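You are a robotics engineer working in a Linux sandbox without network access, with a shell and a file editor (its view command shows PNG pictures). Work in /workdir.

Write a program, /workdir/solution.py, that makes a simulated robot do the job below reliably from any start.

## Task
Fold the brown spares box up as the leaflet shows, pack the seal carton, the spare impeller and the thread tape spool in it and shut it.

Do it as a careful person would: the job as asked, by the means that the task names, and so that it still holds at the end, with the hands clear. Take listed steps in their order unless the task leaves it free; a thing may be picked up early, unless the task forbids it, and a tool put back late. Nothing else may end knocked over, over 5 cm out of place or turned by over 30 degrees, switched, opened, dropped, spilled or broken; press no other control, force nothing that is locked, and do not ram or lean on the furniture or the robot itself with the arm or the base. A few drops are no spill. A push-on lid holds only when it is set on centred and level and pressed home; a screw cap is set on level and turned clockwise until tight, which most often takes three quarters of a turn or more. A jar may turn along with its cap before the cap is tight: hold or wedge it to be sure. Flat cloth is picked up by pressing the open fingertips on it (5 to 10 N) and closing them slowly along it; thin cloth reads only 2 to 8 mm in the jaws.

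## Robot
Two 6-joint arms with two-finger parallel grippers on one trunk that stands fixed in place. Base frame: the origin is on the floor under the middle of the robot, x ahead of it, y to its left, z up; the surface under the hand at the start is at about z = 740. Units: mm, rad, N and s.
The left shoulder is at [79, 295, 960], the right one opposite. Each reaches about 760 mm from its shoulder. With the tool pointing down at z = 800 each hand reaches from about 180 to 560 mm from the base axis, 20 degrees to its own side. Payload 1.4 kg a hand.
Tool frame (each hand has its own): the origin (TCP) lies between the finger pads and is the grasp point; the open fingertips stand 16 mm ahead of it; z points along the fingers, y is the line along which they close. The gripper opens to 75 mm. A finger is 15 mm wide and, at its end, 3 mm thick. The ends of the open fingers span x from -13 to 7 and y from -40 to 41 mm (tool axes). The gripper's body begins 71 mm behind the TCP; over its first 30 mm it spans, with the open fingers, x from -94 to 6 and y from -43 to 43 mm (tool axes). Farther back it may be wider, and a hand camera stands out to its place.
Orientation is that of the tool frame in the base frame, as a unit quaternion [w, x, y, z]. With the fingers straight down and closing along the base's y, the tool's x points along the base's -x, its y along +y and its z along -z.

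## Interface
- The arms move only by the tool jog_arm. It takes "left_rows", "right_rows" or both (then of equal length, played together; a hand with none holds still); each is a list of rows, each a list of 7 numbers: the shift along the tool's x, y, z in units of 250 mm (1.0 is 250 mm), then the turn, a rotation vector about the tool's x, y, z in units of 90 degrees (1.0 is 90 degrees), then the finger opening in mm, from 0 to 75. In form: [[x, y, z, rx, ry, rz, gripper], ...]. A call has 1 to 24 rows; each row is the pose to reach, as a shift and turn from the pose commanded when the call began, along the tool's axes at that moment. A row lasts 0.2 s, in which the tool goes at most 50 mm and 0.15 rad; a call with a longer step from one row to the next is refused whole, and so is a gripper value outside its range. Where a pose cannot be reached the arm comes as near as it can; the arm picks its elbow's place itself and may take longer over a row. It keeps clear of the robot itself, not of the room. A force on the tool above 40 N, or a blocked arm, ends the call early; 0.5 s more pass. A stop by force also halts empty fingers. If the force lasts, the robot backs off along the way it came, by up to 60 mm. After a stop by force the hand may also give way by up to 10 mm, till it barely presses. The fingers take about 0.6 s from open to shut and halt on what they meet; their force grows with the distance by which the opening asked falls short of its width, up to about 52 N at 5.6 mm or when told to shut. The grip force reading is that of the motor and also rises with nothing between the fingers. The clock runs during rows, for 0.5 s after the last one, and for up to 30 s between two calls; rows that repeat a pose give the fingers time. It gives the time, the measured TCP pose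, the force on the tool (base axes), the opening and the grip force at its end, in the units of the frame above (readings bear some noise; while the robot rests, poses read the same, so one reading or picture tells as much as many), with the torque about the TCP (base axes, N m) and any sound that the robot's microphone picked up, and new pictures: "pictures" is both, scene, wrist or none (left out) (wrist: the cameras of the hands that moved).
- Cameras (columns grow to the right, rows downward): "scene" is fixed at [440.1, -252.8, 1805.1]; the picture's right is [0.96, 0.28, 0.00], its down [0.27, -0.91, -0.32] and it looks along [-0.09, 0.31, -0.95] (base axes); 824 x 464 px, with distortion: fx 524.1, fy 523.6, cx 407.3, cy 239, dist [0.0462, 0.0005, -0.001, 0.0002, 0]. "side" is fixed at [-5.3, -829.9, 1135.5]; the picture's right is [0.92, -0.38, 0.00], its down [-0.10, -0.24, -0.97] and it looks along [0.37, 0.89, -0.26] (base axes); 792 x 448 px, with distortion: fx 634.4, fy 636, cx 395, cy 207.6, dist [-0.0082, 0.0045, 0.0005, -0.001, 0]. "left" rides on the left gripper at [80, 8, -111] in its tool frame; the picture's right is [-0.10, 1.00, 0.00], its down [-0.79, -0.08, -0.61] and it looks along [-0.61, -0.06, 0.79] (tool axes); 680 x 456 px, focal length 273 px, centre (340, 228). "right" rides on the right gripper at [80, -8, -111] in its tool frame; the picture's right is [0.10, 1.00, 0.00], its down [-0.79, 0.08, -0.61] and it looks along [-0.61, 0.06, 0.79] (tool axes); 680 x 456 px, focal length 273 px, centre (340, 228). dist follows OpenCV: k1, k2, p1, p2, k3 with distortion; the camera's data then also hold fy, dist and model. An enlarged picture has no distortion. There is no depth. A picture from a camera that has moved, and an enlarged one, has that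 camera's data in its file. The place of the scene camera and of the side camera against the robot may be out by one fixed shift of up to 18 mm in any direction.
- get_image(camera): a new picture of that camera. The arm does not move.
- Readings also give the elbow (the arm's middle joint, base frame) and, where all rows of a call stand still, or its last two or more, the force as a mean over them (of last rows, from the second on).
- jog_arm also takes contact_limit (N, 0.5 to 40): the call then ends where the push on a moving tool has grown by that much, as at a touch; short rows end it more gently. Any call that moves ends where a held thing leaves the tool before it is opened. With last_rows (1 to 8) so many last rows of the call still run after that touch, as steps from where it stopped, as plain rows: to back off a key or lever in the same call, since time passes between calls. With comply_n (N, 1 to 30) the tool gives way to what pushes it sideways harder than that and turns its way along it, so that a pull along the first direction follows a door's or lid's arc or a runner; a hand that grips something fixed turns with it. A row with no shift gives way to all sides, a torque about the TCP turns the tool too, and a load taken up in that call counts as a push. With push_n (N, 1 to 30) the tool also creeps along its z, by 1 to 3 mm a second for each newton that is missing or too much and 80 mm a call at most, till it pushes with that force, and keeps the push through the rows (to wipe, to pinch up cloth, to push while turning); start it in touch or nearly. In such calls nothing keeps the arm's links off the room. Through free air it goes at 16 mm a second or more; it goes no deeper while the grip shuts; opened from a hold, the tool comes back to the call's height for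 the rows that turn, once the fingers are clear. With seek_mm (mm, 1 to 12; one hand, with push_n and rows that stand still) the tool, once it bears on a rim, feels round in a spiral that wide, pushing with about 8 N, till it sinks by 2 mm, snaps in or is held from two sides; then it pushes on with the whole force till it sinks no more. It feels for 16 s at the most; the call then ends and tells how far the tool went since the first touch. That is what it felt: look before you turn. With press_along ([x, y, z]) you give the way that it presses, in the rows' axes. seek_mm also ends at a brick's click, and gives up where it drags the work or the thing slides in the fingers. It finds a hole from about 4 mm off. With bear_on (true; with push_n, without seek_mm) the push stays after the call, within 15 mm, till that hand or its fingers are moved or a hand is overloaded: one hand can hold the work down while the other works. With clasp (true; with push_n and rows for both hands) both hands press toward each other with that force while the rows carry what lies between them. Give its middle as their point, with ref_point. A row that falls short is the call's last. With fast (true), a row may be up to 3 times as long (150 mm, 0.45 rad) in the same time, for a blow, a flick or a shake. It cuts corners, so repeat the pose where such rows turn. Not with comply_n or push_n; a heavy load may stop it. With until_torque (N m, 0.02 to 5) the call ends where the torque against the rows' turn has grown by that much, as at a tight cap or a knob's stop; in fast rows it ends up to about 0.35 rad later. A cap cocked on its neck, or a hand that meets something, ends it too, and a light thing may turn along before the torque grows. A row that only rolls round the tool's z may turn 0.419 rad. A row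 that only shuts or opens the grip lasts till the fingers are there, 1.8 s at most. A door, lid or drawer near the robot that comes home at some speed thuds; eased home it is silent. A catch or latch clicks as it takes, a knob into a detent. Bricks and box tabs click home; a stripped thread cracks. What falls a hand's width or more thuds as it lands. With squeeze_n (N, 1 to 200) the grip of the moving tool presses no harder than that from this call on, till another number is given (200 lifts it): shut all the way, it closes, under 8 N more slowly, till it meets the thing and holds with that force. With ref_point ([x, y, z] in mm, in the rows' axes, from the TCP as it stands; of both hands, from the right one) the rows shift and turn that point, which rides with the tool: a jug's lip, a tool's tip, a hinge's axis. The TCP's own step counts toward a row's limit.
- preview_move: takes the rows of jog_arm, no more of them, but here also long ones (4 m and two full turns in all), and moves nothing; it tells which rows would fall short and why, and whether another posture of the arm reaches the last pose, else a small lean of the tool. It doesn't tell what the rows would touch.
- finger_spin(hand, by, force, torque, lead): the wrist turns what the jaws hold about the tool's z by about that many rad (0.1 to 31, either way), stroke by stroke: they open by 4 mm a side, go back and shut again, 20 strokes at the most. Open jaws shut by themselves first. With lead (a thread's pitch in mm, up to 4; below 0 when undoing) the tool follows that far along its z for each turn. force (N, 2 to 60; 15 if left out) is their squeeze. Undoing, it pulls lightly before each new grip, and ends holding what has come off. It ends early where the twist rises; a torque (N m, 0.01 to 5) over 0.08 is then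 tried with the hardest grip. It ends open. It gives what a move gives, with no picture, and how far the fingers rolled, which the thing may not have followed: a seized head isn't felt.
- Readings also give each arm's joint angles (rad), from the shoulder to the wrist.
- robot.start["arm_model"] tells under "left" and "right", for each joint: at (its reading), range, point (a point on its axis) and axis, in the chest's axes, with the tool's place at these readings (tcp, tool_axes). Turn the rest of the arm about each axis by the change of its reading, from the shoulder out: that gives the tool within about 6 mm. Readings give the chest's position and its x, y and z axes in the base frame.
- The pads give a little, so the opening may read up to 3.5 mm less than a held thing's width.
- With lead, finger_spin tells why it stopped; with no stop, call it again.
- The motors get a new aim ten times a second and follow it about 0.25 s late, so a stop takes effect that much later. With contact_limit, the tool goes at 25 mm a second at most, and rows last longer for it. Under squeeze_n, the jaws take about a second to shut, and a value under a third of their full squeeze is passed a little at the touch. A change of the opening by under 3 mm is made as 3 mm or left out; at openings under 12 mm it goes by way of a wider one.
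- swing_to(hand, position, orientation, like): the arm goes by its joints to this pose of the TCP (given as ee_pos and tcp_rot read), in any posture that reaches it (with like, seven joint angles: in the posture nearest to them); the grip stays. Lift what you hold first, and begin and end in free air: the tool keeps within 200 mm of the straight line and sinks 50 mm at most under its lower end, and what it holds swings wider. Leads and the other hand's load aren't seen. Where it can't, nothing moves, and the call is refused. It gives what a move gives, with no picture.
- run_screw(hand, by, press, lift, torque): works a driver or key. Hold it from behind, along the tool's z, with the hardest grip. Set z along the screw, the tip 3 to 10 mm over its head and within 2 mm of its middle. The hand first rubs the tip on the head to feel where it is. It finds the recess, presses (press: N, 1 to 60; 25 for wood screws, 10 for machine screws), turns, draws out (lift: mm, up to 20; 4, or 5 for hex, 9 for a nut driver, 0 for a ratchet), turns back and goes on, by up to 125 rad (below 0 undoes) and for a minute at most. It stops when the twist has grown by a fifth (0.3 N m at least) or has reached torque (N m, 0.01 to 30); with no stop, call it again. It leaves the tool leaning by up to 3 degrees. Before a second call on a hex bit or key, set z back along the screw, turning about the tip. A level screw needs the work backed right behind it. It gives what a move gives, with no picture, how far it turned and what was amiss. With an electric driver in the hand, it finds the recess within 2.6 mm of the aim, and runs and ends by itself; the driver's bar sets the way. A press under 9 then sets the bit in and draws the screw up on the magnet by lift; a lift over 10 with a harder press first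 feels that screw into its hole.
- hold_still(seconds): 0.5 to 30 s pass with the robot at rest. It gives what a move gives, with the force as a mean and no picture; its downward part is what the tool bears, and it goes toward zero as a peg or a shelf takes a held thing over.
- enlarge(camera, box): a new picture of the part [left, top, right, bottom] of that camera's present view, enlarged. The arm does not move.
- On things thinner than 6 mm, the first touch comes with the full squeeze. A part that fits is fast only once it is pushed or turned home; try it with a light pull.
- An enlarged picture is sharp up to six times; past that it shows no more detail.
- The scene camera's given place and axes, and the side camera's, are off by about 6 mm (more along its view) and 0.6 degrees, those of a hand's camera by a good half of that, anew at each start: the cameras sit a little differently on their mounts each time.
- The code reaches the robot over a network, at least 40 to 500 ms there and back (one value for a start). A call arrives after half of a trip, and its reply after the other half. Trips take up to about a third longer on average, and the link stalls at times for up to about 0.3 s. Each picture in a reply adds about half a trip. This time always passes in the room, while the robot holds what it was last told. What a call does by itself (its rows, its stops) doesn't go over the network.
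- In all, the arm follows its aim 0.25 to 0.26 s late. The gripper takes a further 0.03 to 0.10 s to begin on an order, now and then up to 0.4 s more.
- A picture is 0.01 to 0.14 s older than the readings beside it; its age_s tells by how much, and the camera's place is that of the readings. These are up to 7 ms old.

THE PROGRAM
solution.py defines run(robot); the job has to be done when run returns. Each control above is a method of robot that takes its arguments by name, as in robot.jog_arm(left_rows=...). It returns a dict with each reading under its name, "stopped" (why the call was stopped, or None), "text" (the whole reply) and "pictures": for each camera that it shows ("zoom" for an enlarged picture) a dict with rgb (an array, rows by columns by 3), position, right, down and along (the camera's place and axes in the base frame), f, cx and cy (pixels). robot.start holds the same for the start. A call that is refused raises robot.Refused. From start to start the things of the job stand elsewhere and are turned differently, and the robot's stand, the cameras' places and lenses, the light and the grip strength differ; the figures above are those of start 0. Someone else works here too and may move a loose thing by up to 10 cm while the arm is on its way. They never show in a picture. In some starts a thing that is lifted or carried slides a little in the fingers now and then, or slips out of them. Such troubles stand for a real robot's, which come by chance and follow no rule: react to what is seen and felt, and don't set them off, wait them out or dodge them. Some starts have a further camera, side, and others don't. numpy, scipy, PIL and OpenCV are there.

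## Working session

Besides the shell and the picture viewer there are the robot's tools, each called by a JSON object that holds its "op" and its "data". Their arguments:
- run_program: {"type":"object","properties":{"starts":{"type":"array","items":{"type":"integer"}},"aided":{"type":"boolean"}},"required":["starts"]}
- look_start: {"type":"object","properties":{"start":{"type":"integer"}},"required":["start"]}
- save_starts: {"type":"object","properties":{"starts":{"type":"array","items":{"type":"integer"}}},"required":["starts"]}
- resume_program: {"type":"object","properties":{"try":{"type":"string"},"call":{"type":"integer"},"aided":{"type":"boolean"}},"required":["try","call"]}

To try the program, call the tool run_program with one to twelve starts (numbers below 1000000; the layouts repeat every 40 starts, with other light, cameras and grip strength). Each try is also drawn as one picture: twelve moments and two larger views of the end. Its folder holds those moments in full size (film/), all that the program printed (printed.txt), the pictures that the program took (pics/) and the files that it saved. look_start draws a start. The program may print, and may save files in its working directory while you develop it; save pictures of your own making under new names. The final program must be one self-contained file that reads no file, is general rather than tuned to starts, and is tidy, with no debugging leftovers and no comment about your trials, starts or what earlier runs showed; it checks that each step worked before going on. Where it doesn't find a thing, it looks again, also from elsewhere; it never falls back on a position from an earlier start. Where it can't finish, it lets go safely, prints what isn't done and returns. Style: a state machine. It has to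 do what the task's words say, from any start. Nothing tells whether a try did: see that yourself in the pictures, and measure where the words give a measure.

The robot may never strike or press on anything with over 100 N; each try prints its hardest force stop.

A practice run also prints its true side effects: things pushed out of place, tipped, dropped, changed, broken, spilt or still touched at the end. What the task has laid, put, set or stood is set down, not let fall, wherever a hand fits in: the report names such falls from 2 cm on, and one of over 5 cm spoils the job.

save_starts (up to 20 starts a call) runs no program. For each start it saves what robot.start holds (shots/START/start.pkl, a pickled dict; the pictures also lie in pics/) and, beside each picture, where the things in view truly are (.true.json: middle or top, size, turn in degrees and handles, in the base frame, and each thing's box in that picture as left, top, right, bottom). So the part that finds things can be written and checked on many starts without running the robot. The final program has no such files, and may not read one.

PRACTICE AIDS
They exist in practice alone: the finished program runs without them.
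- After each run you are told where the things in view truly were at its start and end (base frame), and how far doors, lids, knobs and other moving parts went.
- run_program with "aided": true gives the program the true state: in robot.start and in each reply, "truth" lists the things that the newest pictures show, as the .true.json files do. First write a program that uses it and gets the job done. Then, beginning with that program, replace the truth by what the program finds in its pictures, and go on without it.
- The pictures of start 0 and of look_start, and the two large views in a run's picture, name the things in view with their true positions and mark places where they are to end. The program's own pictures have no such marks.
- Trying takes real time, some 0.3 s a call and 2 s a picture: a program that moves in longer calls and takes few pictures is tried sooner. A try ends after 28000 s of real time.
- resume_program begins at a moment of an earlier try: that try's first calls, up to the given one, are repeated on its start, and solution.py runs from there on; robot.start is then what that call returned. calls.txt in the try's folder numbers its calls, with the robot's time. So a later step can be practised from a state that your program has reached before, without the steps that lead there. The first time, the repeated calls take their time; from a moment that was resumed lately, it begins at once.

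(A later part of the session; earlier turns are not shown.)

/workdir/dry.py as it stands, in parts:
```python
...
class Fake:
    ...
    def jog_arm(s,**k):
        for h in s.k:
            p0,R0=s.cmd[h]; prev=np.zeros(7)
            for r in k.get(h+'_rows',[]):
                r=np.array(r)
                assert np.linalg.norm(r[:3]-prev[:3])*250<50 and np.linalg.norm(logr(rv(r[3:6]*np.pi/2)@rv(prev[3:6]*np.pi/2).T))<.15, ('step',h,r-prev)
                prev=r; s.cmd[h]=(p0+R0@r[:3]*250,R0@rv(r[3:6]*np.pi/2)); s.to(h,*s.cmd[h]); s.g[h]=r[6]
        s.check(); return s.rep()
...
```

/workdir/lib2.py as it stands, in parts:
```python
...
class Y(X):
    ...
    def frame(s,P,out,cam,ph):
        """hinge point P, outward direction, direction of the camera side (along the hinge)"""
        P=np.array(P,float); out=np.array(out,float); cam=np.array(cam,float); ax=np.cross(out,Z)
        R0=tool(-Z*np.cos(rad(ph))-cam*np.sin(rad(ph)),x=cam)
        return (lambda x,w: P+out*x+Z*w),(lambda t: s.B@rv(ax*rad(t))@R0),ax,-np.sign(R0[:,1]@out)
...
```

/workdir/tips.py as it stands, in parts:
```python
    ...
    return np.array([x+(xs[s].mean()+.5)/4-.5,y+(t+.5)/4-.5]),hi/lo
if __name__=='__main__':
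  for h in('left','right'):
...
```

```bash
cd /workdir && cat > core.py <<'EOF'
import cv2
import numpy as np
from scipy.ndimage import map_coordinates
from scipy.spatial import cKDTree
from scipy.spatial.transform import Rotation

HANDS = ('left', 'right')
BENCH = 740.0
X, Y, Z = np.eye(3)
rad, deg = np.radians, np.degrees


class Trouble(Exception):
    """A step did not go as planned."""


# ---------------------------------------------------------------- geometry

def unit(v):
    return np.asarray(v, float) / np.linalg.norm(v)


def turn(axis, angle):
    """Rotation about a unit axis by an angle in radians."""
    x, y, z = axis
    c, s = np.cos(angle), np.sin(angle)
    k = 1 - c
    return np.array([[c + x * x * k, x * y * k - z * s, x * z * k + y * s],
                     [y * x * k + z * s, c + y * y * k, y * z * k - x * s],
                     [z * x * k - y * s, z * y * k + x * s, c + z * z * k]])


def exp_rot(v):
    angle = np.linalg.norm(v)
    return turn(v / angle, angle) if angle > 1e-12 else np.eye(3)


def log_rot(R):
    return cv2.Rodrigues(R)[0].ravel() if np.trace(R) < 2.999 else np.array(
        [R[2, 1] - R[1, 2], R[0, 2] - R[2, 0], R[1, 0] - R[0, 1]]) / 2


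def from_quat(q):
    return Rotation.from_quat([*q[1:], q[0]]).as_matrix()


def upright(camera_side, lean=0.0):
    """Fingers down, the hand camera toward camera_side, the hand leaning that way by lean degrees."""
    x = unit(camera_side)
    return turn(np.cross(Z, x), rad(lean)) @ np.array([x, np.cross(x, Z), -Z]).T


def fill(outline, step):
    """Points that cover a polygon and its edges."""
    P = np.array(outline, 'f4')
    grid = np.mgrid[P[:, 0].min():P[:, 0].max():step, P[:, 1].min():P[:, 1].max():step].reshape(2, -1).T
    inside = [p for p in grid if cv2.pointPolygonTest(P, (float(p[0]), float(p[1])), False) > 0]
    rim = [a + (b - a) * t for a, b in zip(P, np.roll(P, -1, 0))
           for t in np.linspace(0, 1, int(np.linalg.norm(b - a) / step) + 2)[1:]]
    return np.array(inside + rim, float)


def shell(low, high, step=10):
    """Points on the faces of a cuboid."""
    axes = [np.linspace(a, b, int((b - a) / step) + 2) for a, b in zip(low, high)]
    grid = np.stack(np.meshgrid(*axes), -1).reshape(-1, 3)
    return grid[((grid == low) | (grid == high)).any(1)]


# ---------------------------------------------------------------- the box
# Box frame: u to the right, v toward the lid, w up from the bench under the middle of the base.

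def both_halves(half):
    return half + [(-u, v) for u, v in half[::-1]]


def flipped(outline, su, sv=1):
    return [(su * u, sv * v) for u, v in outline]


SIDE = [(86.5, -63), (141.2, -63), (141.2, 63), (86.5, 63)]
EAR = [(89.5, 63), (139, 63), (139, 103), (129, 122.5), (89.5, 122.5)]
WING = [(82, 127.5), (92, 129.8), (99.2, 134.8), (110.3, 146.7), (128, 178.3), (128, 218.4), (82, 236.4)]
PANELS = {  # name: parent, a point of the crease, direction away from the crease, outline when flat
    'base': (None, None, None, both_halves([(86.5, -66.5), (86.5, 66.5)])),
    'R': ('base', (86.5, 0), (1, 0), SIDE),
    'L': ('base', (-86.5, 0), (-1, 0), flipped(SIDE, -1)),
    'RB': ('R', (115, 63), (0, 1), EAR),
    'RF': ('R', (115, -63), (0, -1), flipped(EAR, 1, -1)),
    'LB': ('L', (-115, 63), (0, 1), flipped(EAR, -1)),
    'LF': ('L', (-115, -63), (0, -1), flipped(EAR, -1, -1)),
    'F': ('base', (0, -66.5), (0, -1), both_halves([(86.5, -66.5), (86.5, -121.5)])),
    'T': ('F', (0, -121.5), (0, -1), both_halves([(84, -121.5), (82, -128.4)])),
    'I': ('T', (0, -128.4), (0, -1),
          both_halves([(82.5, -128.4), (80, -181), (66, -181), (66, -184), (29, -184), (29, -181)])),
    'B': ('base', (0, 66.5), (0, 1), both_halves([(86, 66.5), (86, 121.6)])),
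    'lid': ('B', (0, 121.6), (0, 1), both_halves([(82, 121.6), (82, 244.5)])),
    'flap': ('lid', (0, 244.5), (0, 1), both_halves([(75.8, 244.5), (64.3, 290.6)])),
    'RW': ('lid', (82, 198), (1, 0), WING),
    'LW': ('lid', (-82, 198), (-1, 0), flipped(WING, -1)),
}
NAMES = list(PANELS)
CARD = 3.0


def panel_poses(angles):
    """Rotation and shift of every panel in the box frame for crease angles in degrees."""
    poses = {'base': (np.eye(3), np.zeros(3))}
    for name in NAMES[1:]:
        parent, point, out, _ = PANELS[name]
        R = turn((out[1], -out[0], 0), rad(angles.get(name, 0)))
        point = np.array([*point, CARD / 2])
        R0, t0 = poses[parent]
        poses[name] = R0 @ R, R0 @ (point - R @ point) + t0
    return poses


def rim_samples(outline, step=5):
    """Points along an outline with their outward normals."""
    P = np.array(outline, float)
    Q = np.roll(P, -1, 0)
    sense = np.sign(np.sum(P[:, 0] * Q[:, 1] - P[:, 1] * Q[:, 0]))
    rows = []
    for a, b in zip(P, Q):
        length = np.linalg.norm(b - a)
        d = (b - a) / length
        if length > 6:
            rows += [[*(a + d * t), sense * d[1], -sense * d[0]]
                     for t in np.linspace(3, length - 3, int(length / step) + 1)]
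    return rows


def panel_map():
    """Which panel covers each millimetre of the flat blank."""
    labels = np.zeros((600, 600), 'u1')
    for i, name in enumerate(NAMES):
        cv2.fillPoly(labels, [np.round((np.array(PANELS[name][3]) + 300) * 8).astype('i4')], i + 1, shift=3)
    return labels


RIM = np.array([[i, *row] for i, name in enumerate(NAMES) for row in rim_samples(PANELS[name][3])])
FACES = {name: np.insert(fill(PANELS[name][3], 5), 2, CARD / 2, axis=1) for name in NAMES}
LABELS = panel_map()


def first_hit(poses, eye, rays):
    """Index of the first panel that each ray meets, or -1; all in the box frame."""
    depth, which = np.full(len(rays), np.inf), np.full(len(rays), -1)
    for i, (R, t) in enumerate(poses.values()):
        e, d = R.T @ (eye - t), rays @ R
        s = ((CARD if e[2] > CARD / 2 else 0) - e[2]) / (d[:, 2] + 1e-12)
        cell = np.clip(e[:2] + s[:, None] * d[:, :2] + 300.5, 0, 599).astype(int)
        hit = (LABELS[cell[:, 1], cell[:, 0]] == i + 1) & (s > 0) & (s < depth)
        depth[hit], which[hit] = s[hit], i
    return which


# ---------------------------------------------------------------- the arms

TIP = 16.0                                                    # the fingertips ahead of the TCP
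STIFFNESS = np.array([80, 80, 80, 10, 10, 10.])               # N m / rad
FRICTION = np.array([4.3, 10.4, 7.9, 7.4, 7, 6.7]) * 1e-3     # rad that a moving joint trails
BACKLASH = np.array([2.5, 0.8, 0, 0, 0, 0]) * 1e-3            # rad that a link trails its motor
FLEX = np.array([1.2, 1.8, 0.8, 4, 4, 4]) * 1e-3              # rad / N m between motor and link
JOINTS = [0, 1, 3, 4, 5, 6]

FINGER = fill([(6, 16), (-5, 16), (-47, -27), (-67, -39), (-95, -47), (-95, -54), (6, -54)], 6)
FINGER_THICKNESS = np.interp(-FINGER[:, 1], [-16, 10, 53], [2, 7, 23])
HAND_BODY = np.vstack([
    shell([-95, -42, -85], [8, 42, -54], 14), shell([75, -22, -133], [103, 22, -103], 14),
    shell([-20, -8, -128], [75, 8, -114], 16),
    [(-43 + 30 * np.cos(a), 30 * np.sin(a), z) for a in np.arange(0, 6.2, .52) for z in range(-150, -84, 16)]])
BALL = np.array([[np.sqrt(1 - z * z) * np.cos(2.4 * i), np.sqrt(1 - z * z) * np.sin(2.4 * i), z]
                 for i, z in enumerate(np.linspace(-.96, .96, 24))])


def hand_points(gap):
    """The hand's surface in the tool frame."""
    fingers = [np.c_[FINGER[:, 0], side * (gap / 2 + k * FINGER_THICKNESS), FINGER[:, 1]]
               for side in (-1, 1) for k in (0, 1)]
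    return np.vstack(fingers + [HAND_BODY])


class Chain:
    """Kinematics of one arm."""

    def __init__(self, start, hand):
        model, chest = start['arm_model'][hand], np.array(start['chest position'])
        self.q0 = np.array(model['at'])[JOINTS]
        self.low, self.high = np.array(model['range'])[JOINTS].T
        self.points = np.array(model['point'])[JOINTS] + chest
        self.axes = [unit(a) for a in np.array(model['axis'])[JOINTS]]
        self.p0 = np.array(model['tcp']) + chest
        self.R0 = Rotation.from_matrix(np.array(model['tool_axes']).T).as_matrix()

    def links(self, q):
        """The TCP's place and orientation, and the joints' places and axes."""
        R, t, points, axes = np.eye(3), np.zeros(3), [], []
        for point, axis, angle in zip(self.points, self.axes, q - self.q0):
            points.append(R @ point + t)
            axes.append(R @ axis)
            R = R @ turn(axis, angle)
            t = points[-1] - R @ point
        return R @ self.p0 + t, R @ self.R0, np.array(points), np.array(axes)

    def tip(self, q):
        p, R = self.links(q)[:2]
        return p + TIP * R[:, 2], R

    def solve(self, tip, R, q, margin=0.09):
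        """Joint angles near q that put the fingertips there, or None."""
        target, weight = tip - TIP * R[:, 2], np.array([1, 1, 1, 200, 200, 200.])
        for _ in range(40):
            p, Rq, points, axes = self.links(q)
            error = np.r_[target - p, log_rot(R @ Rq.T)] * weight
            if np.linalg.norm(error) < 0.05:
                return q
            J = np.vstack([np.cross(axes, p - points).T, axes.T]) * weight[:, None]
            step = np.linalg.solve(J.T @ J + 25 * np.eye(6), J.T @ error)
            q, before = np.clip(q + step * min(1, 0.4 / np.abs(step).max()), self.low + margin, self.high - margin), q
            if np.abs(q - before).max() < 1e-5:
                break
        return None

    def torques(self, q, force, at):
        """Joint torques of gravity, and those that make the point `at` push with `force`."""
        p, R, points, axes = self.links(q)
        centres = np.vstack([(points[1:5] + points[2:6]) / 2, p + R @ [-30, 0, -100]])
        weights = 9.81 * np.array([1.4, 1.0, .45, .4, .9])
        gravity = [0] + [-np.cross(axes[j], weights[j - 1:] @ (centres[j - 1:] - points[j]))[2] for j in range(1, 6)]
        return np.array(gravity) / 1000, np.cross(axes, at - points) @ force / 1000

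    def surface(self, q, gap, whole=False):
        """Points on the hand, the wrist and the forearm (whole: the upper arm too)."""
        p, R, points, _ = self.links(q)
        out = [hand_points(gap) @ R.T + p]
        for j, radius in ((5, 34), (4, 36), (3, 30), (2, 38))[:4 if whole else 3]:
            a, b = points[j], points[j - 1]
            out += [a + (b - a) * t + radius * BALL for t in np.linspace(0, 1, int(np.linalg.norm(b - a) / 30) + 2)]
        return np.vstack(out)


class Arm:
    """What one arm was last told and what it reads."""

    def __init__(self, start, hand):
        self.hand, self.chain = hand, Chain(start, hand)
        self.sense = np.zeros(6)        # the way in which each joint last moved
        self.read(start)
        self.rest()

    def read(self, reply):
        self.q = np.array(reply[self.hand + '_joint angles'])[JOINTS]
        self.pose = np.array(reply[self.hand + '_ee_pos']), from_quat(reply[self.hand + '_tcp_rot'])
        self.gap = reply[self.hand + '_finger_gap']
        self.squeeze = reply[self.hand + '_gripper_force']
        self.felt = np.array(reply[self.hand + '_wrist_force'])
        self.moment = np.array(reply[self.hand + '_moment'])

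    def rest(self):
        """The command is the pose that was read, as at the start and after a stop."""
        self.command, self.grip = self.pose, self.gap
        self.aim, self.force = None, np.zeros(3)

    def bend(self, q, force, at):
        """What the links turn beyond their motors, and what the motors give way to the force."""
        gravity, load = self.chain.torques(q, force, at)
        return FLEX * (gravity - [0, 8, -5, -1, 0, 0] - load) - BACKLASH * self.sense, load / STIFFNESS


# ---------------------------------------------------------------- pictures

class View:
    """One picture with its camera's data."""

    def __init__(self, picture, camera):
        self.camera, self.rgb = camera, picture['rgb']
        axes = np.array([picture['right'], picture['down'], picture['along']], float)
        self.axes, self.place = Rotation.from_matrix(axes).as_matrix(), np.array(picture['position'], float)
        self.focal = np.array([picture['f'], picture.get('fy', picture['f'])])
        self.centre = np.array([picture['cx'], picture['cy']]) - 0.5
        self.lens = picture.get('dist')
        smooth = cv2.GaussianBlur(self.rgb.astype('f4'), (0, 0), 0.8)
        self.brown = smooth[..., 0] - smooth[..., 2]
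        self.light = np.log(smooth.sum(2) + 20)
        self.hidden = np.zeros(self.rgb.shape[:2], 'u1')

    def pixels(self, points, place, axes):
        d = (points - place) @ axes.T
        ab = d[..., :2] / np.maximum(d[..., 2:], 1)
        if self.lens is not None:
            k, r2, a, b = self.lens, (ab ** 2).sum(-1, keepdims=True), ab[..., :1], ab[..., 1:]
            ab = ab * (1 + k[0] * r2 + k[1] * r2 * r2) + np.concatenate(
                [2 * k[2] * a * b + k[3] * (r2 + 2 * a * a), k[2] * (r2 + 2 * b * b) + 2 * k[3] * a * b], -1)
        return ab * self.focal + self.centre

    def hide(self, points, place, axes, radius):
        """Marks what balls about these points cover."""
        depth = (points - place) @ axes[2]
        near = depth > 20
        for (u, v), d in zip(self.pixels(points[near], place, axes).clip(-9e3, 9e3), depth[near]):
            cv2.circle(self.hidden, (int(u), int(v)), int(self.focal[0] * radius / d) + 2, 1, -1)

    def hide_hull(self, points, place, axes):
        hull = cv2.convexHull(self.pixels(points, place, axes).clip(-3e3, 3e3).astype('i4'))
        cv2.fillConvexPoly(self.hidden, hull, 1)
        cv2.polylines(self.hidden, [hull], True, 1, 12)

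    def seek(self, pixels, normals, reach):
        """How far along each normal the card ends, and how sharply."""
        steps = np.arange(-reach - 2, reach + 3)
        where = (pixels[:, None] + steps[None, :, None] * normals[:, None]).transpose(2, 0, 1)[::-1]
        brown = map_coordinates(self.brown, where, order=1, mode='nearest')
        fall = brown[:, :-2] - brown[:, 2:]
        fall[map_coordinates(self.hidden, where, order=0, mode='nearest')[:, 1:-1] > 0] = 0
        steps = steps[1:-1]
        best = (fall * np.exp(-.35 * (steps / reach) ** 2))[:, 1:-1].argmax(1) + 1
        a, b, c = (fall[np.arange(len(fall)), best + k] for k in (-1, 0, 1))
        return steps[best] + np.clip(.5 * (a - c) / np.minimum(a - 2 * b + c, -1e-6), -.5, .5), b

    def finger_apex(self, near):
        """The end of the dark finger that is expected at this pixel, or None."""
        x, y = int(near[0]) - 25, int(near[1]) - 20
        patch = cv2.GaussianBlur(self.rgb[y:y + 60, x:x + 50].astype('f4'), (0, 0), .6)
        patch = cv2.resize(patch, None, fx=4, fy=4, interpolation=cv2.INTER_CUBIC).max(2)
        dark, bright = np.percentile(patch[-40:], 15), np.percentile(patch[:60], 30)
        mask = cv2.morphologyEx((patch < (dark + bright) / 2).astype('u1'), cv2.MORPH_OPEN, np.ones((7, 7)))
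        count, labels, stats, _ = cv2.connectedComponentsWithStats(mask)
        if count < 2 or bright < 1.5 * dark:
            return None
        rows, columns = np.nonzero(labels == 1 + np.argmax(stats[1:, 4]))
        top = rows.min()
        if top < 6:
            return None
        return np.array([x + (columns[rows < top + 8].mean() + .5) / 4 - 1, y + (top + .5) / 4 - 1])


class Belief:
    """A Kalman filter for the joints' offsets, the cameras' mounts, the box's place and its creases' angles."""

    OFFSET = {'left': slice(0, 6), 'right': slice(6, 12)}
    PLAY = {'left': slice(12, 18), 'right': slice(18, 24)}
    MOUNT = {'left': slice(24, 30), 'right': slice(30, 36), 'scene': slice(36, 42)}
    BOX = slice(42, 45)
    CREASE = {name: 45 + i for i, name in enumerate(NAMES[1:])}
    APEXES = np.array([[5.7, -39.55, 16.5], [5.7, 39.55, 16.5]])

    def __init__(self):
        offsets, mount = rad([1.2, 1.2, 1.2, 2.2, 2, 2.2]), [3, 3, 4.5, .007, .007, .007]
        self.x = np.zeros(59)
        self.P = np.diag(np.r_[offsets, offsets, [1e-4] * 12, mount, mount, [12, 12, 14, .011, .011, .011],
                               [300, 300, 3], [.1] * 14] ** 2)

    def renew(self, index, value, spread):
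        """Forgets what was known about some entries."""
        self.x[index] = value
        self.P[index, :] = 0
        self.P[:, index] = 0
        index = np.arange(len(self.x))[index]
        self.P[index, index] = np.square(spread)

    def expect(self, spread=8, **angles):
        for name, angle in angles.items():
            self.renew(self.CREASE[name], angle, spread)

    def box_nudged(self, shift=6, angle=2):
        self.P[self.BOX, self.BOX] += np.diag([shift, shift, rad(angle)]) ** 2

    def offsets(self, hand, x=None):
        x = self.x if x is None else x
        return x[self.OFFSET[hand]] + x[self.PLAY[hand]]

    def box(self, x=None):
        bx, by, yaw = (self.x if x is None else x)[self.BOX]
        return turn(Z, yaw), np.array([bx, by, BENCH])

    def angles(self, x=None):
        x = self.x if x is None else x
        return {name: x[i] for name, i in self.CREASE.items()}

    def spread(self, name):
        return np.sqrt(self.P[self.CREASE[name], self.CREASE[name]])

    def camera(self, view, x=None):
        """The true place and axes of a view's camera."""
        x = self.x if x is None else x
        mount = x[self.MOUNT[view.camera]]
        if view.camera == 'scene':
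            return view.place + mount[:3], view.axes @ exp_rot(mount[3:]).T
        p, R = view.chain.links(view.q + self.offsets(view.camera, x))[:2]
        return p + R @ (view.mount + mount[:3]), view.mount_axes @ (R @ exp_rot(mount[3:])).T

    def jacobian(self, measure, x, entries):
        base, J = measure(x), None
        for i in entries:
            moved = x.copy()
            step = 1e-3 * np.sqrt(self.P[i, i]) + 1e-7
            moved[i] += step
            J = np.zeros((len(base), len(x))) if J is None else J
            J[:, i] = (measure(moved) - base) / step
        return base, J

    def posterior(self, J, weights):
        return np.linalg.solve(np.eye(len(self.x)) + self.P @ (J.T * weights) @ J, self.P)

    def update(self, measure, seen, noise, entries, gate=4):
        """Takes in a measurement unless it is too unlikely."""
        base, J = self.jacobian(measure, self.x, entries)
        error = seen - base
        if error @ np.linalg.solve(J @ self.P @ J.T + noise ** 2 * np.eye(len(error)), error) > gate ** 2:
            return False
        self.P = self.posterior(J, noise ** -2)
        self.x = self.x + self.P @ J.T @ error / noise ** 2
        return True

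    def see_fingers(self, view):
        """The open fingertips show how the camera sits on the hand."""
        index = self.MOUNT[view.camera]

        def measure(x):
            return view.pixels(self.APEXES, view.mount + x[index][:3], view.mount_axes @ exp_rot(x[index][3:]).T).ravel()

        seen = [view.finger_apex(near) for near in measure(self.x).reshape(2, 2)]
        return all(s is not None for s in seen) and self.update(
            measure, np.ravel(seen), 0.8, range(index.start, index.stop))

    def rim_pixels(self, view, x, panel, points):
        Rb, tb = self.box(x)
        poses = list(panel_poses(self.angles(x)).values())
        R, t = np.array([p[0] for p in poses])[panel], np.array([p[1] for p in poses])[panel]
        return view.pixels((np.einsum('nij,nj->ni', R, points) + t) @ Rb.T + tb, *self.camera(view, x))

    def silhouette(self, view, x):
        """Rim points at which the card should stand against something else, with their picture normals."""
        (Rb, tb), (place, axes), poses = self.box(x), self.camera(view, x), panel_poses(self.angles(x))
        eye, panel = Rb.T @ (place - tb), RIM[:, 0].astype(int)
        R, t = (np.array([p[k] for p in poses.values()])[panel] for k in (0, 1))
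        points = np.c_[RIM[:, 1:3], np.where(((eye - t) * R[:, :, 2]).sum(1) > CARD / 2, CARD, 0)]
        rays = np.einsum('nij,nj->ni', R, points) + t - eye
        out = np.einsum('nij,nj->ni', R[:, :, :2], RIM[:, 3:])
        across = np.cross(rays, np.cross(out, R[:, :, 2]))
        across /= np.linalg.norm(across, axis=1, keepdims=True) + 1e-9
        slant = (across * out).sum(1)
        depth = rays @ Rb.T @ axes[2]
        across *= (np.sign(slant) * np.maximum(depth / view.focal[0], .6))[:, None]
        pixels, beside = (view.pixels((eye + r) @ Rb.T + tb, place, axes) for r in (rays, rays + across))
        along = view.pixels((eye + rays + np.cross(out, R[:, :, 2])) @ Rb.T + tb, place, axes) - pixels
        normals = along[:, ::-1] * [1, -1] / (np.linalg.norm(along, axis=1, keepdims=True) + 1e-9)
        normals *= np.sign((normals * (beside - pixels)).sum(1))[:, None]
        keep = (depth > 30) & (np.abs(slant) > .15) & (pixels > 6).all(1) & (pixels < np.array(view.hidden.shape[::-1]) - 7).all(1)
        keep[keep] = view.hidden[tuple(pixels[keep].astype(int).T[::-1])] == 0
        for k, wanted in ((-3, panel), (2.5, -1), (5, -1)):
            keep[keep] = first_hit(poses, eye, (rays + k * across)[keep]) == np.broadcast_to(wanted, keep.shape)[keep]
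        return panel[keep], points[keep], pixels[keep], normals[keep]

    def see_box(self, view):
        """Fits the card's outline to a picture; gives the share of the outline that was found."""
        parts = [self.MOUNT[view.camera], self.BOX]
        if view.camera in HANDS:
            parts += [self.OFFSET[view.camera], self.PLAY[view.camera]]
        entries = [i for s in parts for i in range(s.start, s.stop)] + list(self.CREASE.values())
        x, widest = self.x, None
        for reach in (40, 25, 14, 8, 5, 3, 3):
            panel, points, pixels, normals = self.silhouette(view, x)
            if len(panel) < 15:
                return 0
            J = self.jacobian(lambda y: (self.rim_pixels(view, y, panel, points) * normals).sum(1), x, entries)[1]
            widest = widest or max(8, 4 * np.sqrt(np.percentile((J @ self.P * J).sum(1), 90)))
            reach = int(min(reach, widest))
            shift, sharp = view.seek(pixels, normals, reach)
            found = sharp > max(5, .3 * np.percentile(sharp, 70))
            noise, seen, guess = max(reach / 4, .6), shift + J @ (x - self.x), x - self.x
            for width in (4, 2, 1, 1, 1):
                weights = found / (1 + ((seen - J @ guess) / (noise * width)) ** 2) ** 2 / (6 * noise ** 2)
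                P = self.posterior(J, weights)
                guess = P @ J.T @ (weights * seen)
            x = self.x + guess
        good = found & (np.abs(seen - J @ guess) < 1.5)
        view.fit = panel, pixels, good
        if good.sum() >= 25 and good.mean() > .5:
            self.x, self.P = x, (P + P.T) / 2
            return good.mean()
        return 0


# ---------------------------------------------------------------- moving and looking

class Rig:
    """Both arms, moved in true coordinates, and the cameras."""

    def __init__(self, robot):
        self.robot, self.belief = robot, Belief()
        self.arms = {hand: Arm(robot.start, hand) for hand in HANDS}
        self.reply = robot.start
        self.obstacles = {}

    def take(self, reply):
        self.reply = reply
        for arm in self.arms.values():
            arm.read(reply)

    def joints(self, hand):
        """The true joint angles."""
        arm = self.arms[hand]
        return arm.q + self.belief.offsets(hand) + arm.bend(arm.q, arm.force, arm.pose[0])[0]

    def tip(self, hand):
        return self.arms[hand].chain.tip(self.joints(hand))

    def aim(self, hand):
        """The true joint angles that the arm was last sent to."""
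        arm = self.arms[hand]
        return self.joints(hand) if arm.aim is None else arm.aim + self.belief.offsets(hand)

    def view(self, picture, camera):
        view = View(picture, camera)
        if camera in HANDS:
            arm = self.arms[camera]
            view.chain, view.q = arm.chain, self.joints(camera) - self.belief.offsets(camera)
            view.mount, view.mount_axes = arm.pose[1].T @ (view.place - arm.pose[0]), view.axes @ arm.pose[1]
            eye = view.mount + self.belief.x[Belief.MOUNT[camera]][:3], view.mount_axes
            finger = np.array([(6, 0, 16), (6, 3, 16), (-5, 0, 16), (-47, 0, -27), (-95, 0, -47), (10, 30, -35),
                               (14, 42, -58), (14, 0, -58), (-95, 40, -54), (10, 42, -85)]) + arm.gap / 2 * Y
            for points in (finger, finger * [1, -1, 1], shell([-95, -60, -100], [14, 60, -54], 200)):
                view.hide_hull(points, *eye)
        for hand, arm in self.arms.items():
            if hand != camera:
                view.hide(arm.chain.surface(self.joints(hand), arm.gap, True), *self.belief.camera(view), 14)
        return view

    def look(self, hand):
        """Updates the belief from a hand's camera."""
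        view = self.view(self.robot.get_image(camera=hand)['pictures'][hand], hand)
        if self.arms[hand].gap > 74:
            self.belief.see_fingers(view)
        self.belief.renew(Belief.PLAY[hand], 0, [.002, .003, .003, .004, .004, .004])
        self.last_view = view
        return self.belief.see_box(view)

    def row(self, hand, q, grip, force, at):
        """The command that brings the links to q while the point `at` pushes with `force`."""
        arm = self.arms[hand]
        aim = q - self.belief.offsets(hand)
        if arm.aim is not None:
            arm.sense = np.clip(arm.sense + (aim - arm.aim) / .003, -1, 1)
        arm.aim, arm.force, arm.grip = aim, force, grip
        beyond, give = arm.bend(q, force, at)
        return (*arm.chain.links(aim - beyond + give + FRICTION * arm.sense)[:2], grip)

    def line(self, hand, tip=None, R=None, grip=None, force=None, step=20, rows=1, finger=0):
        """Rows along a straight line; what is left out stays. `finger` is the y of the point that pushes."""
        arm, q = self.arms[hand], self.aim(hand)
        (tip0, R0), grip0, force0 = arm.chain.tip(q), arm.grip, arm.force
        shift = np.zeros(3) if tip is None else tip - tip0
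        spin = np.zeros(3) if R is None else log_rot(R @ R0.T)
        more = np.zeros(3) if force is None else force - force0
        wider = 0 if grip is None else grip - grip0
        count = int(np.ceil(max(rows, np.linalg.norm(shift) / step, np.linalg.norm(spin) / .09, np.linalg.norm(more) / 4)))
        out = []
        for s in np.arange(1, count + 1) / count:
            t, Rs = tip0 + s * shift, exp_rot(s * spin) @ R0
            q = arm.chain.solve(t, Rs, q, margin=0.03)
            if q is None:
                raise Trouble(f'the {hand} hand cannot reach {t.round()}')
            out.append(self.row(hand, q, grip0 + s * wider, force0 + s * more, t + finger * Rs[:, 1]))
        return out

    def play(self, rows, **options):
        """Sends rows to one or both arms."""
        count = max(map(len, rows.values()))
        rows = {hand: r + [r[-1]] * (count - len(r)) for hand, r in rows.items()}
        for first in range(0, count, 24):
            call = dict(options)
            for hand, part in rows.items():
                p0, R0 = self.arms[hand].command
                call[hand + '_rows'] = [[*map(float, R0.T @ (p - p0) / 250), *map(float, log_rot(R0.T @ R) / rad(90)),
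                                         float(np.clip(grip, 0, 75))] for p, R, grip in part[first:first + 24]]
                self.arms[hand].command = part[first:first + 24][-1][:2]
            self.take(self.robot.jog_arm(**call))
            if self.reply['stopped'] or 'out of reach' in self.reply['text']:
                for hand in rows:
                    self.arms[hand].rest()
                raise Trouble(f"a move was stopped: {self.reply['stopped'] or 'out of reach'}")

    def move(self, hand, *legs, **options):
        """Plays straight legs, each a dict of line()'s arguments."""
        self.play({hand: [row for leg in legs for row in self.line(hand, **leg)]}, **options)

    def surroundings(self, hand, box=True):
        """A tree of all that a hand has to keep clear of."""
        other = HANDS[hand == 'left']
        points = [self.arms[other].chain.surface(self.aim(other), self.arms[other].gap, True), *self.obstacles.values()]
        if box:
            Rb, tb = self.belief.box()
            points += [(FACES[name] @ R.T + t) @ Rb.T + tb for name, (R, t) in panel_poses(self.belief.angles()).items()]
        return cKDTree(np.vstack(points))

    def clearance(self, hand, q, gap, tree, bench=True):
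        points = self.arms[hand].chain.surface(q, gap)
        shelf = np.hypot(np.maximum(points[:, 0] - 150, 0), np.maximum(np.abs(points[:, 2] - 842) - 23, 0)).min()
        return min(tree.query(points, distance_upper_bound=40)[0].min(), shelf, points[:, 2].min() - BENCH if bench else 40, 40)

    def posture(self, hand, tip, R, margin=0.09):
        chain = self.arms[hand].chain
        heading = np.arctan2(*(tip - chain.points[0])[1::-1])
        for roll in (0, 1.4, -1.4):
            q = chain.solve(tip, R, np.array([-heading, .6, 1.5, .9, 1.57, roll]), margin)
            if q is not None:
                return q
        return None

    def travel(self, hand, tip, R, grip):
        """Takes a hand through free air to a pose."""
        arm, start, goal = self.arms[hand], self.aim(hand), self.posture(hand, tip, R, 0.04)
        if goal is None:
            raise Trouble(f'the {hand} hand cannot reach {tip.round()}')
        tree, gap = self.surroundings(hand), max(grip, arm.grip)
        ends = [(arm.chain.tip(q)[0], self.clearance(hand, q, gap, tree)) for q in (start, goal)]

        def steps(a, b, size):
            return np.linspace(a, b, int(np.abs(b - a).max() / size) + 2)[1:]

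        def free(a, b):
            for q in steps(a, b, .05):
                here = arm.chain.tip(q)[0]
                wanted = min([25] + [room - 2 + .2 * np.linalg.norm(here - end) for end, room in ends])
                if self.clearance(hand, q, gap, tree) < wanted:
                    return False
            return True

        def raised(q, by):
            t, Rq = arm.chain.tip(q)
            for way in (Z, unit(Z - Rq[:, 2]), -Rq[:, 2]):
                up = arm.chain.solve(t + by * way, Rq, q, 0.03)
                if up is not None:
                    return up
            return q - by / 400 * np.array([0, 1, 0, 0, 0, 0])

        routes = [[]] + [[raised(start, a), raised(goal, b)] for a, b in ((40, 40), (90, 40), (40, 90), (100, 100), (170, 170))]
        random = np.random.default_rng(0)
        routes += [[r[0], raised((r[0] + r[1]) / 2, 60) + random.normal(0, .25, 6), r[1]] for r in routes[1:] * 8]
        for via in routes:
            route = [start] + [np.clip(q, arm.chain.low + .03, arm.chain.high - .03) for q in via] + [goal]
            if all(free(a, b) for a, b in zip(route, route[1:])):
                path = [q for a, b in zip(route, route[1:]) for q in steps(a, b, .055)]
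                return self.play({hand: [self.row(hand, q, grip, np.zeros(3), tip) for q in path + [goal]]}, squeeze_n=200)
        raise Trouble(f'the {hand} hand finds no free way to {tip.round()}')
EOF
cat > dev.py <<'EOF'
from core import *
import pickle
np.set_printoptions(precision=1,suppress=True,linewidth=200)
SH={'left side':'L','right side':'R','front wall':'F','wall top':'T','inner wall':'I','back wall':'B','lid':'lid','lid flap':'flap','left front ear':'LF','right front ear':'RF','left back ear':'LB','right back ear':'RB','left lid wing':'LW','right lid wing':'RW'}
def things(r):
    t=r['truth']; t=t['things'] if isinstance(t,dict) else t
    return {x['name']:x for x in t}
class Dev:
    """truth helpers"""
    def __init__(s,rig): s.rig=rig; s.ang={}; s.said={}; s.n=0; s.th={}; s.cams={}; s.upd()
    def upd(s):
        for cam in('scene','side'):
            try: r=s.rig.robot.get_image(camera=cam)
            except Exception: continue
            s.cams[cam]=r['pictures'][cam]; d=things(r); s.th.update(d)
            for n,x in d.items():
                if 'now' in x and n[17:] in SH: s.ang[SH[n[17:]]]=round(x['now'],1)
    def loc(s,p): Rb,tb=s.rig.belief.box(); return Rb.T@(p-tb)
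    def say(s,t,h=None,pic=None):
        s.upd(); ch={k:v for k,v in s.ang.items() if abs(v-s.said.get(k,0))>.9}; s.said.update(ch); b=s.th['brown spares box']; Rb=s.rig.belief.box()[0]
        a=s.rig.arms.get(h); snd=[l for l in s.rig.reply['text'].split('\n') if 'sound' in l or 'heard' in l]
        print(t,ch,[int(x) for x in b['centre'][:2]],b['yaw'],*(['tilt',b['tilt'],b['centre'][2]] if b['tilt'] else []),*([f"{s.loc(s.rig.tip(h)[0])} F{Rb.T@a.felt} g{a.gap}/{a.squeeze}"] if h else []),*snd)
        if pic: s.pic(*pic)
    def pic(s,at=(0,0,30),half=130,cam='side'):
        Rb,tb=s.rig.belief.box(); P=s.cams[cam]; d=Rb@np.array(at,float)+tb-P['position']; z=d@P['along']; u=P['cx']+P['f']*(d@P['right'])/z; v=P['cy']+P['f']*(d@P['down'])/z
        w=half*P['f']/z; H,W=P['rgb'].shape[:2]; hh=w*H/W; u=np.clip(u,w,W-w); v=np.clip(v,hh,H-hh)
        r=s.rig.robot.enlarge(camera=cam,box=[int(u-w),int(v-hh),int(u+w),int(v+hh)]); cv2.imwrite(f'e{s.n:02d}_{cam}.png',r['pictures']['zoom']['rgb'][...,::-1]); s.n+=1
    def fit(s,v=None):
        v=v or s.rig.last_view; im=np.clip(v.rgb[...,::-1]*(110/v.rgb.mean())**.7,0,255).astype('u1'); im[v.hidden>0]//=2
        if hasattr(v,'fit'):
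            for u,g in zip(*v.fit[1:]): cv2.circle(im,tuple(u.round().astype(int).tolist()),1,(0,255,255) if g else (0,0,255),-1)
        cv2.imwrite(f'e{s.n:02d}_fit.png',im); s.n+=1
    def seed(s):
        b=s.th['brown spares box']; B=s.rig.belief; B.renew(B.BOX,[*b['centre'][:2],rad(b['yaw'])],[2,2,.01]); B.expect(.5,**s.ang)
        for n in('seal carton','spare impeller','thread tape spool'):
            if n in s.th: s.rig.obstacles[n]=shell([-28,-28,-12],[28,28,12])+s.th[n]['centre']
    def save(s,name):
        r=s.rig; pickle.dump((r.belief.x,r.belief.P,{h:{k:v for k,v in a.__dict__.items() if k!='chain'} for h,a in r.arms.items()},r.obstacles),open(f'/workdir/state/{name}.pkl','wb'))
    def load(s,name):
        r=s.rig; r.belief.x,r.belief.P,A,r.obstacles=pickle.load(open(f'/workdir/state/{name}.pkl','rb'))
        for h in A: r.arms[h].__dict__.update(A[h])
EOF
mkdir -p state; cat > t_ekf.py <<'EOF'
from dev import *
import sys,time
for run in('027_start13','027_start9'):
    st,th,out=pickle.load(open(f'runs/{run}/cal.pkl','rb'))
    class Rb: start=st
    rob=Rb(); r=Rig(rob); b=th['brown spares box']; r.belief.renew(Belief.BOX,[*b['centre'][:2],rad(b['yaw'])],[10,10,.03])
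    for h,P,q,pose,_ in out:
        a=r.arms[h]; a.sense=np.sign(q-a.q); a.q=q; a.pose=pose; rob.get_image=lambda camera:{'pictures':{h:P}}
        o=r.arms[HANDS[h=='left']]; o.q=r.posture(o.hand,np.array([250,480 if h=='right' else -480,984.]),upright(-X))
        loc=lambda: r.belief.box()[0].T@(r.tip(h)[0]-r.belief.box()[1])
        r.belief.renew(Belief.PLAY[h],0,.001); t0=loc(); t=time.time(); f=r.look(h); print(h[0],round(f,2),loc()-t0,end=' | ')
    print('\n',time.time()-t,r.belief.x[24:27],r.belief.x[30:33],r.belief.x[42:44])
EOF
python3 t_ekf.py
```

```text
l 1.0 [-0.4 -8.9 -0. ] | l 0.95 [ 1.4 -3.3  2.5] | l 1.0 [-0.4 -0.2 -0.5] | l 1.0 [ 0.4  0.4 -0.8] | l 1.0 [-0.5 -0.2  0.4] | l 0.94 [ 1.   0.7 -0.2] | l 1.0 [ 1.  -0.6  1.3] | l 1.0 [0.1 0.  0. ] | l 0.99 [ 0.7 -1.   1. ] | l 1.0 [-0.8 -0.7 -0.6] | l 0.99 [-0.2  0.5 -0.5] | l 1.0 [ 0.  -0.4  0.2] | l 1.0 [-0.1 -0.6 -0.2] | l 0.99 [1.3 0.6 0.7] | l 1.0 [-0.4  0.2 -0.2] | l 0.89 [ 0.1  0.8 -0.5] | l 0.98 [ 0.1 -0.4 -0.6] | l 0.99 [0.9 0.9 0.2] | l 1.0 [-0.   0.8 -0.5] | l 1.0 [-0.3 -0.8 -0.2] | l 1.0 [ 0.8  0.5 -0.5] | l 1.0 [ 1.1  1.  -0.5] | l 0.97 [-0.2  0.2 -1.1] | r 1.0 [  3.5 -16.7   1.6] | r 0.99 [-11.5   5.5   3. ] | r 1.0 [ 0.1 -0.8 -0.5] | r 0.96 [ 1.6 -0.6  0.1] | r 0.88 [0.3 0.2 0.6] | r 0.98 [ 1.  -0.   0.9] | r 0.99 [ 0.6 -1.  -0. ] | r 1.0 [0.5 0.8 0.3] | r 1.0 [-0.6 -0.3 -0.1] | r 0.95 [-0.8  0.3 -0.9] | r 0.98 [-0.2 -0.   0. ] | r 1.0 [-0.4  0.5  0. ] | r 0.99 [-0.4  0.4 -0.1] | r 0.99 [ 0.4 -0.2  0.6] | r 0.99 [ 0.4 -0.1 -0.2] | r 1.0 [0.8 0.3 0.3] | r 0.99 [ 1.  -0.6  0.5] | r 0.98 [ 1.  -0.9  0. ] | r 0.99 [-0.3 -0.3 -0.3] | r 0.99 [ 0.8 -0.5  0. ] | r 0.99 [-0.5 -0.3 -0.7] | r 0.98 [ 0.5  0.2 -0.3] | r 0.99 [ 0.4 -0.1  0.1] | 
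 0.1166844367980957 [-3.1  2.3  4.8] [ 0.8 -0.4  0.4] [416.9  50. ]
l 1.0 [ 1.9  0.6 -1.1] | l 0.97 [ 2.4 -3.5  3.3] | l 0.98 [ 0.4 -0.5  1.3] | l 0.98 [-0.3  1.2 -0.7] | l 0.95 [ 0.5  1.  -1. ] | l 0.98 [0.6 0.1 0.1] | l 0.99 [0.8 0.  0.3] | l 0.99 [-0.1  0.  -0.4] | l 0.99 [-0.9 -1.1 -0.1] | l 0.99 [-0.  -1.4 -0.6] | l 0.99 [-0.7 -0.4  0.8] | l 1.0 [-0.3 -1.   0.8] | l 0.99 [-0.5  0.6  0.8] | l 1.0 [-0.4 -0.6 -1. ] | l 1.0 [-0.2  1.  -1.3] | l 0.97 [ 0.3 -0.9 -0.3] | l 0.98 [-0.2  0.4 -0.1] | l 1.0 [-0.5  0.7 -0.6] | l 0.99 [-0.3 -0.9  0.2] | l 0.99 [ 0.9  0.3 -0.1] | l 1.0 [ 1.3  0.8 -0.1] | l 0.92 [ 0.4  1.6 -0.9] | l 0.99 [-0.4 -0.6 -1.6] | r 0.99 [ 1.  -7.7  3. ] | r 0.96 [-11.1   4.5  -0.6] | r 1.0 [ 0.1 -0.3 -0.1] | r 0.99 [-1.  -0.1 -1. ] | r 0.99 [-0.2 -1.2  0.2] | r 0.96 [0.9 0.2 1. ] | r 1.0 [0.  0.2 0.4] | r 1.0 [-0.9  0.1  0.2] | r 0.99 [0.1 0.5 0.4] | r 1.0 [ 0.2 -0.4  0.4] | r 0.99 [-0.  -0.1 -0.8] | r 1.0 [-0.4  0.2 -0.2] | r 1.0 [ 0.4 -0.3  0.1] | r 0.98 [0.1 0.1 0.3] | r 1.0 [0.7 0.6 1.3] | r 1.0 [ 0.7 -0.4  0.2] | r 0.92 [ 0.5 -0.7 -0.5] | r 0.99 [ 0.6 -0.6 -0. ] | r 0.99 [ 0.6 -0.4 -0.1] | r 0.99 [-0.4  0.6 -0.1] | r 0.99 [ 0.3 -0.2 -0. ] | r 1.0 [ 0.5 -0.4 -0.8] | r 0.87 [ 0.7 -0.7  0.8] | 
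 0.11211633682250977 [ 1.2  2.7 -6.2] [-0.5 -0.1  0.4] [478.2  -3.9]
```

```bash
cd /workdir
cat > fold.py <<'EOF'
from dev import *
WIDTH={'L':54.7,'R':54.7,'I':52.6,'flap':46.1,'LW':46,'RW':46}
class Crease:
    def __init__(s,rig,name,hand,side,lean,along=0):
        s.rig,s.name,s.hand,s.lean,s.W=rig,name,hand,lean,WIDTH[name]
        _,p,o,_=PANELS[name]; s.out=np.array([*o,0.]); s.ax=np.cross(s.out,Z); s.P=np.array([*p,0.])+along*s.ax
        s.R0=upright(side*s.ax,lean); s.outer=np.sign(s.R0[:,1]@s.out); s.sync()
    def sync(s): s.Rb,s.tb=s.rig.belief.box()
    def R(s,a): return s.Rb@turn(s.ax,rad(a))@s.R0
    def at(s,x,w): return s.tb+s.Rb@(s.P+x*s.out+w*Z)
    def pose(s,x,w,a,y=0,**k):
        """the point y outward of the middle between the tips lies at (x,w)"""
        R=s.R(a); return dict(tip=s.at(x,w)-y*s.outer*R[:,1],R=R,**k)
    def polar(s,r,th,a,y=0,**k): return s.pose(r*np.cos(rad(th)),1.5+r*np.sin(rad(th)),a,y,**k)
    def now(s):
        t,R=s.rig.tip(s.hand); d=s.Rb.T@(t-s.tb)-s.P; y=s.Rb.T@R[:,1]*s.outer
        return np.array([d@s.out,d[2],deg(np.arctan2(y[2],y@s.out))])
    def moment(s):
        a=s.rig.arms[s.hand]; return -(a.moment-np.cross(TIP*a.pose[1][:,2]/1000,a.felt))@s.Rb@s.ax
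def choose(rig,name,keys,hands=HANDS,alongs=(0,),leans=(0,12,25),verbose=False):
    best=(-1,None)
    for h in hands:
        tree=rig.surroundings(h,False); ch=rig.arms[h].chain
        for side in(1,-1):
            for lean in leans:
              for al in alongs:
                c=Crease(rig,name,h,side,lean,al); sc=1e9; q=None
                for k,g in keys(c):
                    q=rig.posture(h,k['tip'],k['R']) if q is None else ch.solve(k['tip'],k['R'],q)
                    if q is None: sc=-1; break
                    sc=min(sc,100*np.minimum(q-ch.low,ch.high-q).min(),rig.clearance(h,q,g,tree,False))
                if verbose and sc>0: print(name,h,side,lean,al,round(sc))
                sc-=lean*.3
                if sc>best[0]: best=(sc,c)
    return best[1]
def keys(c): return [(c.pose(20,0,-3),75),(c.pose(-5,3,45,-27),55),(c.pose(c.W-5,0,-28,20),40),(c.polar(22,118,30),0)]
def pinch(c,d,top=42,N=8,D=16,h=0,log=(20,30,38),a=-4):
    r=c.rig; H=c.hand; arm=r.arms[H]; W=c.W
    r.travel(H,**c.pose(W+5-37.5,30,a),grip=75); r.look(H); c.sync(); x=W+5-37.5
    r.move(H,c.pose(x,8,a),c.pose(x,-1.5,a,step=3)); n0=c.now()
    r.move(H,c.pose(x,1,a,force=-D*Z)); ms=[]
    for i in range(16):
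        m=c.moment(); ms.append(round(m,2))
        if m>-.3 and i: break
        a+=.5 if m<=-.3 else -2; r.move(H,c.pose(x,1,a,rows=2))
    if m>.1: a-=.5; r.move(H,c.pose(x,1,a,rows=2))
    print('touch',n0,'level',a,c.now(),*ms,round(c.moment(),2))
    r.move(H,dict(grip=W+14,rows=2)); r.move(H,dict(grip=W+9,rows=2))
    r.move(H,dict(grip=W-8,rows=3),squeeze_n=N); g=arm.gap; xi=x-g/2; d.say('closed',H)
    for t in (*log,top):
        a0=c.now()[2]; n=int((t-a0)/4)+1
        r.move(H,*[c.pose(xi,3,a0+(t-a0)*i/n,-g/2,force=-min(D,8/np.sin(rad(max(t,1))))*Z,finger=-c.outer*g/2) for i in range(1,n+1)]); d.say(f' {t} {c.now()}',H)
        if arm.gap<W-7: break
    arm.grip=arm.gap; r.move(H,dict(grip=75,force=0*Z,rows=3),c.pose(xi,25,t-10,-37),c.pose(xi+10,45,5,-37),squeeze_n=200); r.belief.expect(**{c.name:8}); r.belief.box_nudged(); r.look(H); c.sync()
    d.say('free'); print('   seen',round(r.belief.angles()[c.name],1),round(r.belief.spread(c.name),1))
def scoop(c,d,a=-25,end=62):
    r=c.rig; H=c.hand; arm=r.arms[H]; W=c.W; th=r.belief.angles()[c.name]; al=rad(90+a); g=40
    ex,ew=W*np.cos(rad(th)),W*np.sin(rad(th))            # the edge's lower corner
    s=min((ew-1.5)/np.sin(al),30); tx,tw=ex-s*np.cos(al),ew-s*np.sin(al)
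    r.travel(H,**c.pose(tx+22,40,a,g/2),grip=g); r.look(H); c.sync()
    r.move(H,c.pose(tx+12,tw+8,a,g/2),c.pose(tx+10,tw-1,a,g/2,step=4),c.pose(tx-1,tw-1,a,g/2,step=3)); d.say(f'under s={s:.0f} {c.now()}',H,pic=(c.P+30*c.out+10*Z,70))
    g0=min(g,s*np.tan(al-rad(th))+6); r.move(H,*[c.pose(tx-1,tw-1,a,gi/2,grip=gi) for gi in np.linspace(g,g0,3)])
    for part in np.array_split(np.linspace(g0,0,9)[1:],4):
        legs=[]
        for gi in part:
            t=max(rad(th),al-np.arctan(max(gi-4,0)/s)); legs.append(c.pose(W*np.cos(t)-s*np.cos(al),W*np.sin(t)-s*np.sin(al)-2,a,max(gi,3)/2,grip=gi))
        r.move(H,*legs); d.say(f' {deg(t):.0f} {c.now()}',H)
    d.pic(c.P+30*c.out+10*Z,70); return W-s
def swing(c,d,rr,a0,a1,press=3):
    r=c.rig; H=c.hand
    r.move(H,*[c.polar(rr,90+a,a,force=-press*Z) for a in np.linspace(a0,a1,int(abs(a1-a0)/4)+2)[1:]]); d.say(f'swung {c.now()}',H)
EOF
cat > solution.py <<'EOF'
import sys; sys.path.insert(0,'/workdir')
from fold import *
def run(robot):
    r=Rig(robot); d=Dev(r); d.seed()
    for h in HANDS: r.look(h)
    r.travel('right',np.array([330,-330,950.]),upright(-X),75); r.look('right')
    for name,N in(('L',8),('R',11),('flap',8),('RW',11)):
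        c=choose(r,name,keys,('left',),verbose=True)
        if c is None: print('no',name); continue
        try:
            pinch(c,d,46,N)
            if r.belief.angles()[name]>6:
                rr=scoop(c,d); swing(c,d,rr,-25,28)
                r.move('left',dict(grip=40,force=0*Z,rows=4)); t,R=r.tip('left'); r.move('left',dict(tip=t+50*Z)); d.say('free')
                r.belief.expect(**{name:d.ang[name]}); r.belief.box_nudged(); r.look('left'); d.fit()
        except Trouble as e:
            print('TROUBLE',e); t,R=r.tip('left'); r.move('left',dict(grip=75,rows=3),dict(tip=t+60*Z))
EOF
cat > dry.py <<'EOF'
import sys,pickle,json,runpy,os,io,contextlib
from dev import *
class Fake:
    Refused=RuntimeError
    def __init__(s,n):
        s.start=pickle.load(open(f'/workdir/shots/{n}/start.pkl','rb')); s.start['truth']=json.load(open(f'/workdir/shots/{n}/pics/000_scene.true.json'))['things']; s.start['stopped']=None
        s.k={h:Chain(s.start,h) for h in HANDS}; s.q={h:s.k[h].q0.copy() for h in s.k}; s.cmd={h:s.k[h].links(s.q[h])[:2] for h in s.k}; s.g={h:75 for h in s.k}; s.n=0
    def rep(s):
        r=dict(s.start); r['pictures']=dict(r['pictures'],zoom=r['pictures']['scene']); s.n+=1
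        for h in s.k:
            p,R=s.k[h].links(s.q[h])[:2]; r[h+'_ee_pos']=p; r[h+'_tcp_rot']=np.roll(Rotation.from_matrix(R).as_quat(),1); r[h+'_joint angles']=np.insert(s.q[h],2,0); r[h+'_finger_gap']=s.g[h]
        return r
    def jog_arm(s,**k):
        for h in s.k:
            p0,R0=s.cmd[h]; prev=np.zeros(7)
            for r in k.get(h+'_rows',[]):
                r=np.array(r)
                assert np.linalg.norm(r[:3]-prev[:3])*250<50 and np.linalg.norm(log_rot(exp_rot(r[3:6]*np.pi/2)@exp_rot(prev[3:6]*np.pi/2).T))<.15, ('step',h,r-prev)
                prev=r; s.cmd[h]=p,R=(p0+R0@r[:3]*250,R0@exp_rot(r[3:6]*np.pi/2)); q=s.k[h].solve(p+16*R[:,2],R,s.q[h],0); assert q is not None,('reach',h,p,s.q[h]); s.q[h]=q; s.g[h]=r[6]
        return s.rep()
    def __getattr__(s,n): return lambda **k: s.rep()
if __name__=='__main__':
    os.makedirs('/tmp/dry',exist_ok=True); os.chdir('/tmp/dry'); Rig.look=lambda s,h,**k: 1; Dev.fit=Dev.say=Dev.save=lambda *a,**k:None
    f=io.StringIO(); F=Fake(int(sys.argv[1]))
    try:
        with contextlib.redirect_stdout(f): runpy.run_path('/workdir/solution.py')['run'](F)
    finally: print('calls',F.n,[l[:120] for l in f.getvalue().split('\n') if len(sys.argv)>2 or 'TROUBLE' in l or l.startswith('no')])
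EOF
time python3 dry.py 13 v
```

```text
calls 44 ['L left 1 12 0 22', 'L left 1 25 0 36', 'touch [26.6 -6.5 -3.4] level -6 [ 54.1 -32.9  -0.1] 0.02 0.02 0.02', '   seen 8.0 8.0', 'no R', 'flap left -1 0 0 40', 'flap left -1 12 0 40', 'flap left -1 25 0 29', 'touch [16.1 -6.2 -3.5] level -6 [ 22.3 -18.5  -4. ] 0.01 0.01 0.01', '   seen 8.0 8.0', '']Traceback (most recent call last):
  File "/workdir/dry.py", line 26, in <module>
    with contextlib.redirect_stdout(f): runpy.run_path('/workdir/solution.py')['run'](F)
                                        ~~~~~~~~~~~~~~~~~~~~~~~~~~~~~~~~~~~~~~~~~~~~~^^^
  File "/workdir/solution.py", line 15, in run
    r.belief.expect(**{name:d.ang[name]}); r.belief.box_nudged(); r.look('left'); d.fit()
                            ~~~~~^^^^^^
KeyError: 'flap'

real	0m1.303s
user	0m1.415s
sys	0m0.055s
```

```bash
cd /workdir && cat > solution.py <<'EOF'
import sys; sys.path.insert(0,'/workdir')
from fold import *
def run(robot):
    r=Rig(robot); d=Dev(r); d.seed()
    for h in HANDS: r.look(h)
    r.travel('right',np.array([330,-330,950.]),upright(-X),75); r.look('right')
    for name,N in(('L',8),('RW',11),('flap',14),('LW',8)):
        c=choose(r,name,keys,('left',))
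        if c is None: print('no',name); continue
        print('==',name,c.lean)
        try:
            pinch(c,d,46,N)
            if r.belief.angles()[name]>6:
                rr=scoop(c,d); swing(c,d,rr,-25,28)
                r.move('left',dict(grip=40,force=0*Z,rows=4)); t,R=r.tip('left'); r.move('left',dict(tip=t+50*Z)); d.say('free')
                r.belief.expect(**{name:d.ang.get(name,80)}); r.belief.box_nudged(); r.look('left'); d.fit()
        except Trouble as e:
            print('TROUBLE',e); t,R=r.tip('left'); r.move('left',dict(grip=75,rows=3),dict(tip=t+60*Z))
EOF
python3 dry.py 13
```

```text
calls 76 ['TROUBLE the left hand cannot reach [487. 267. 788.]']
```

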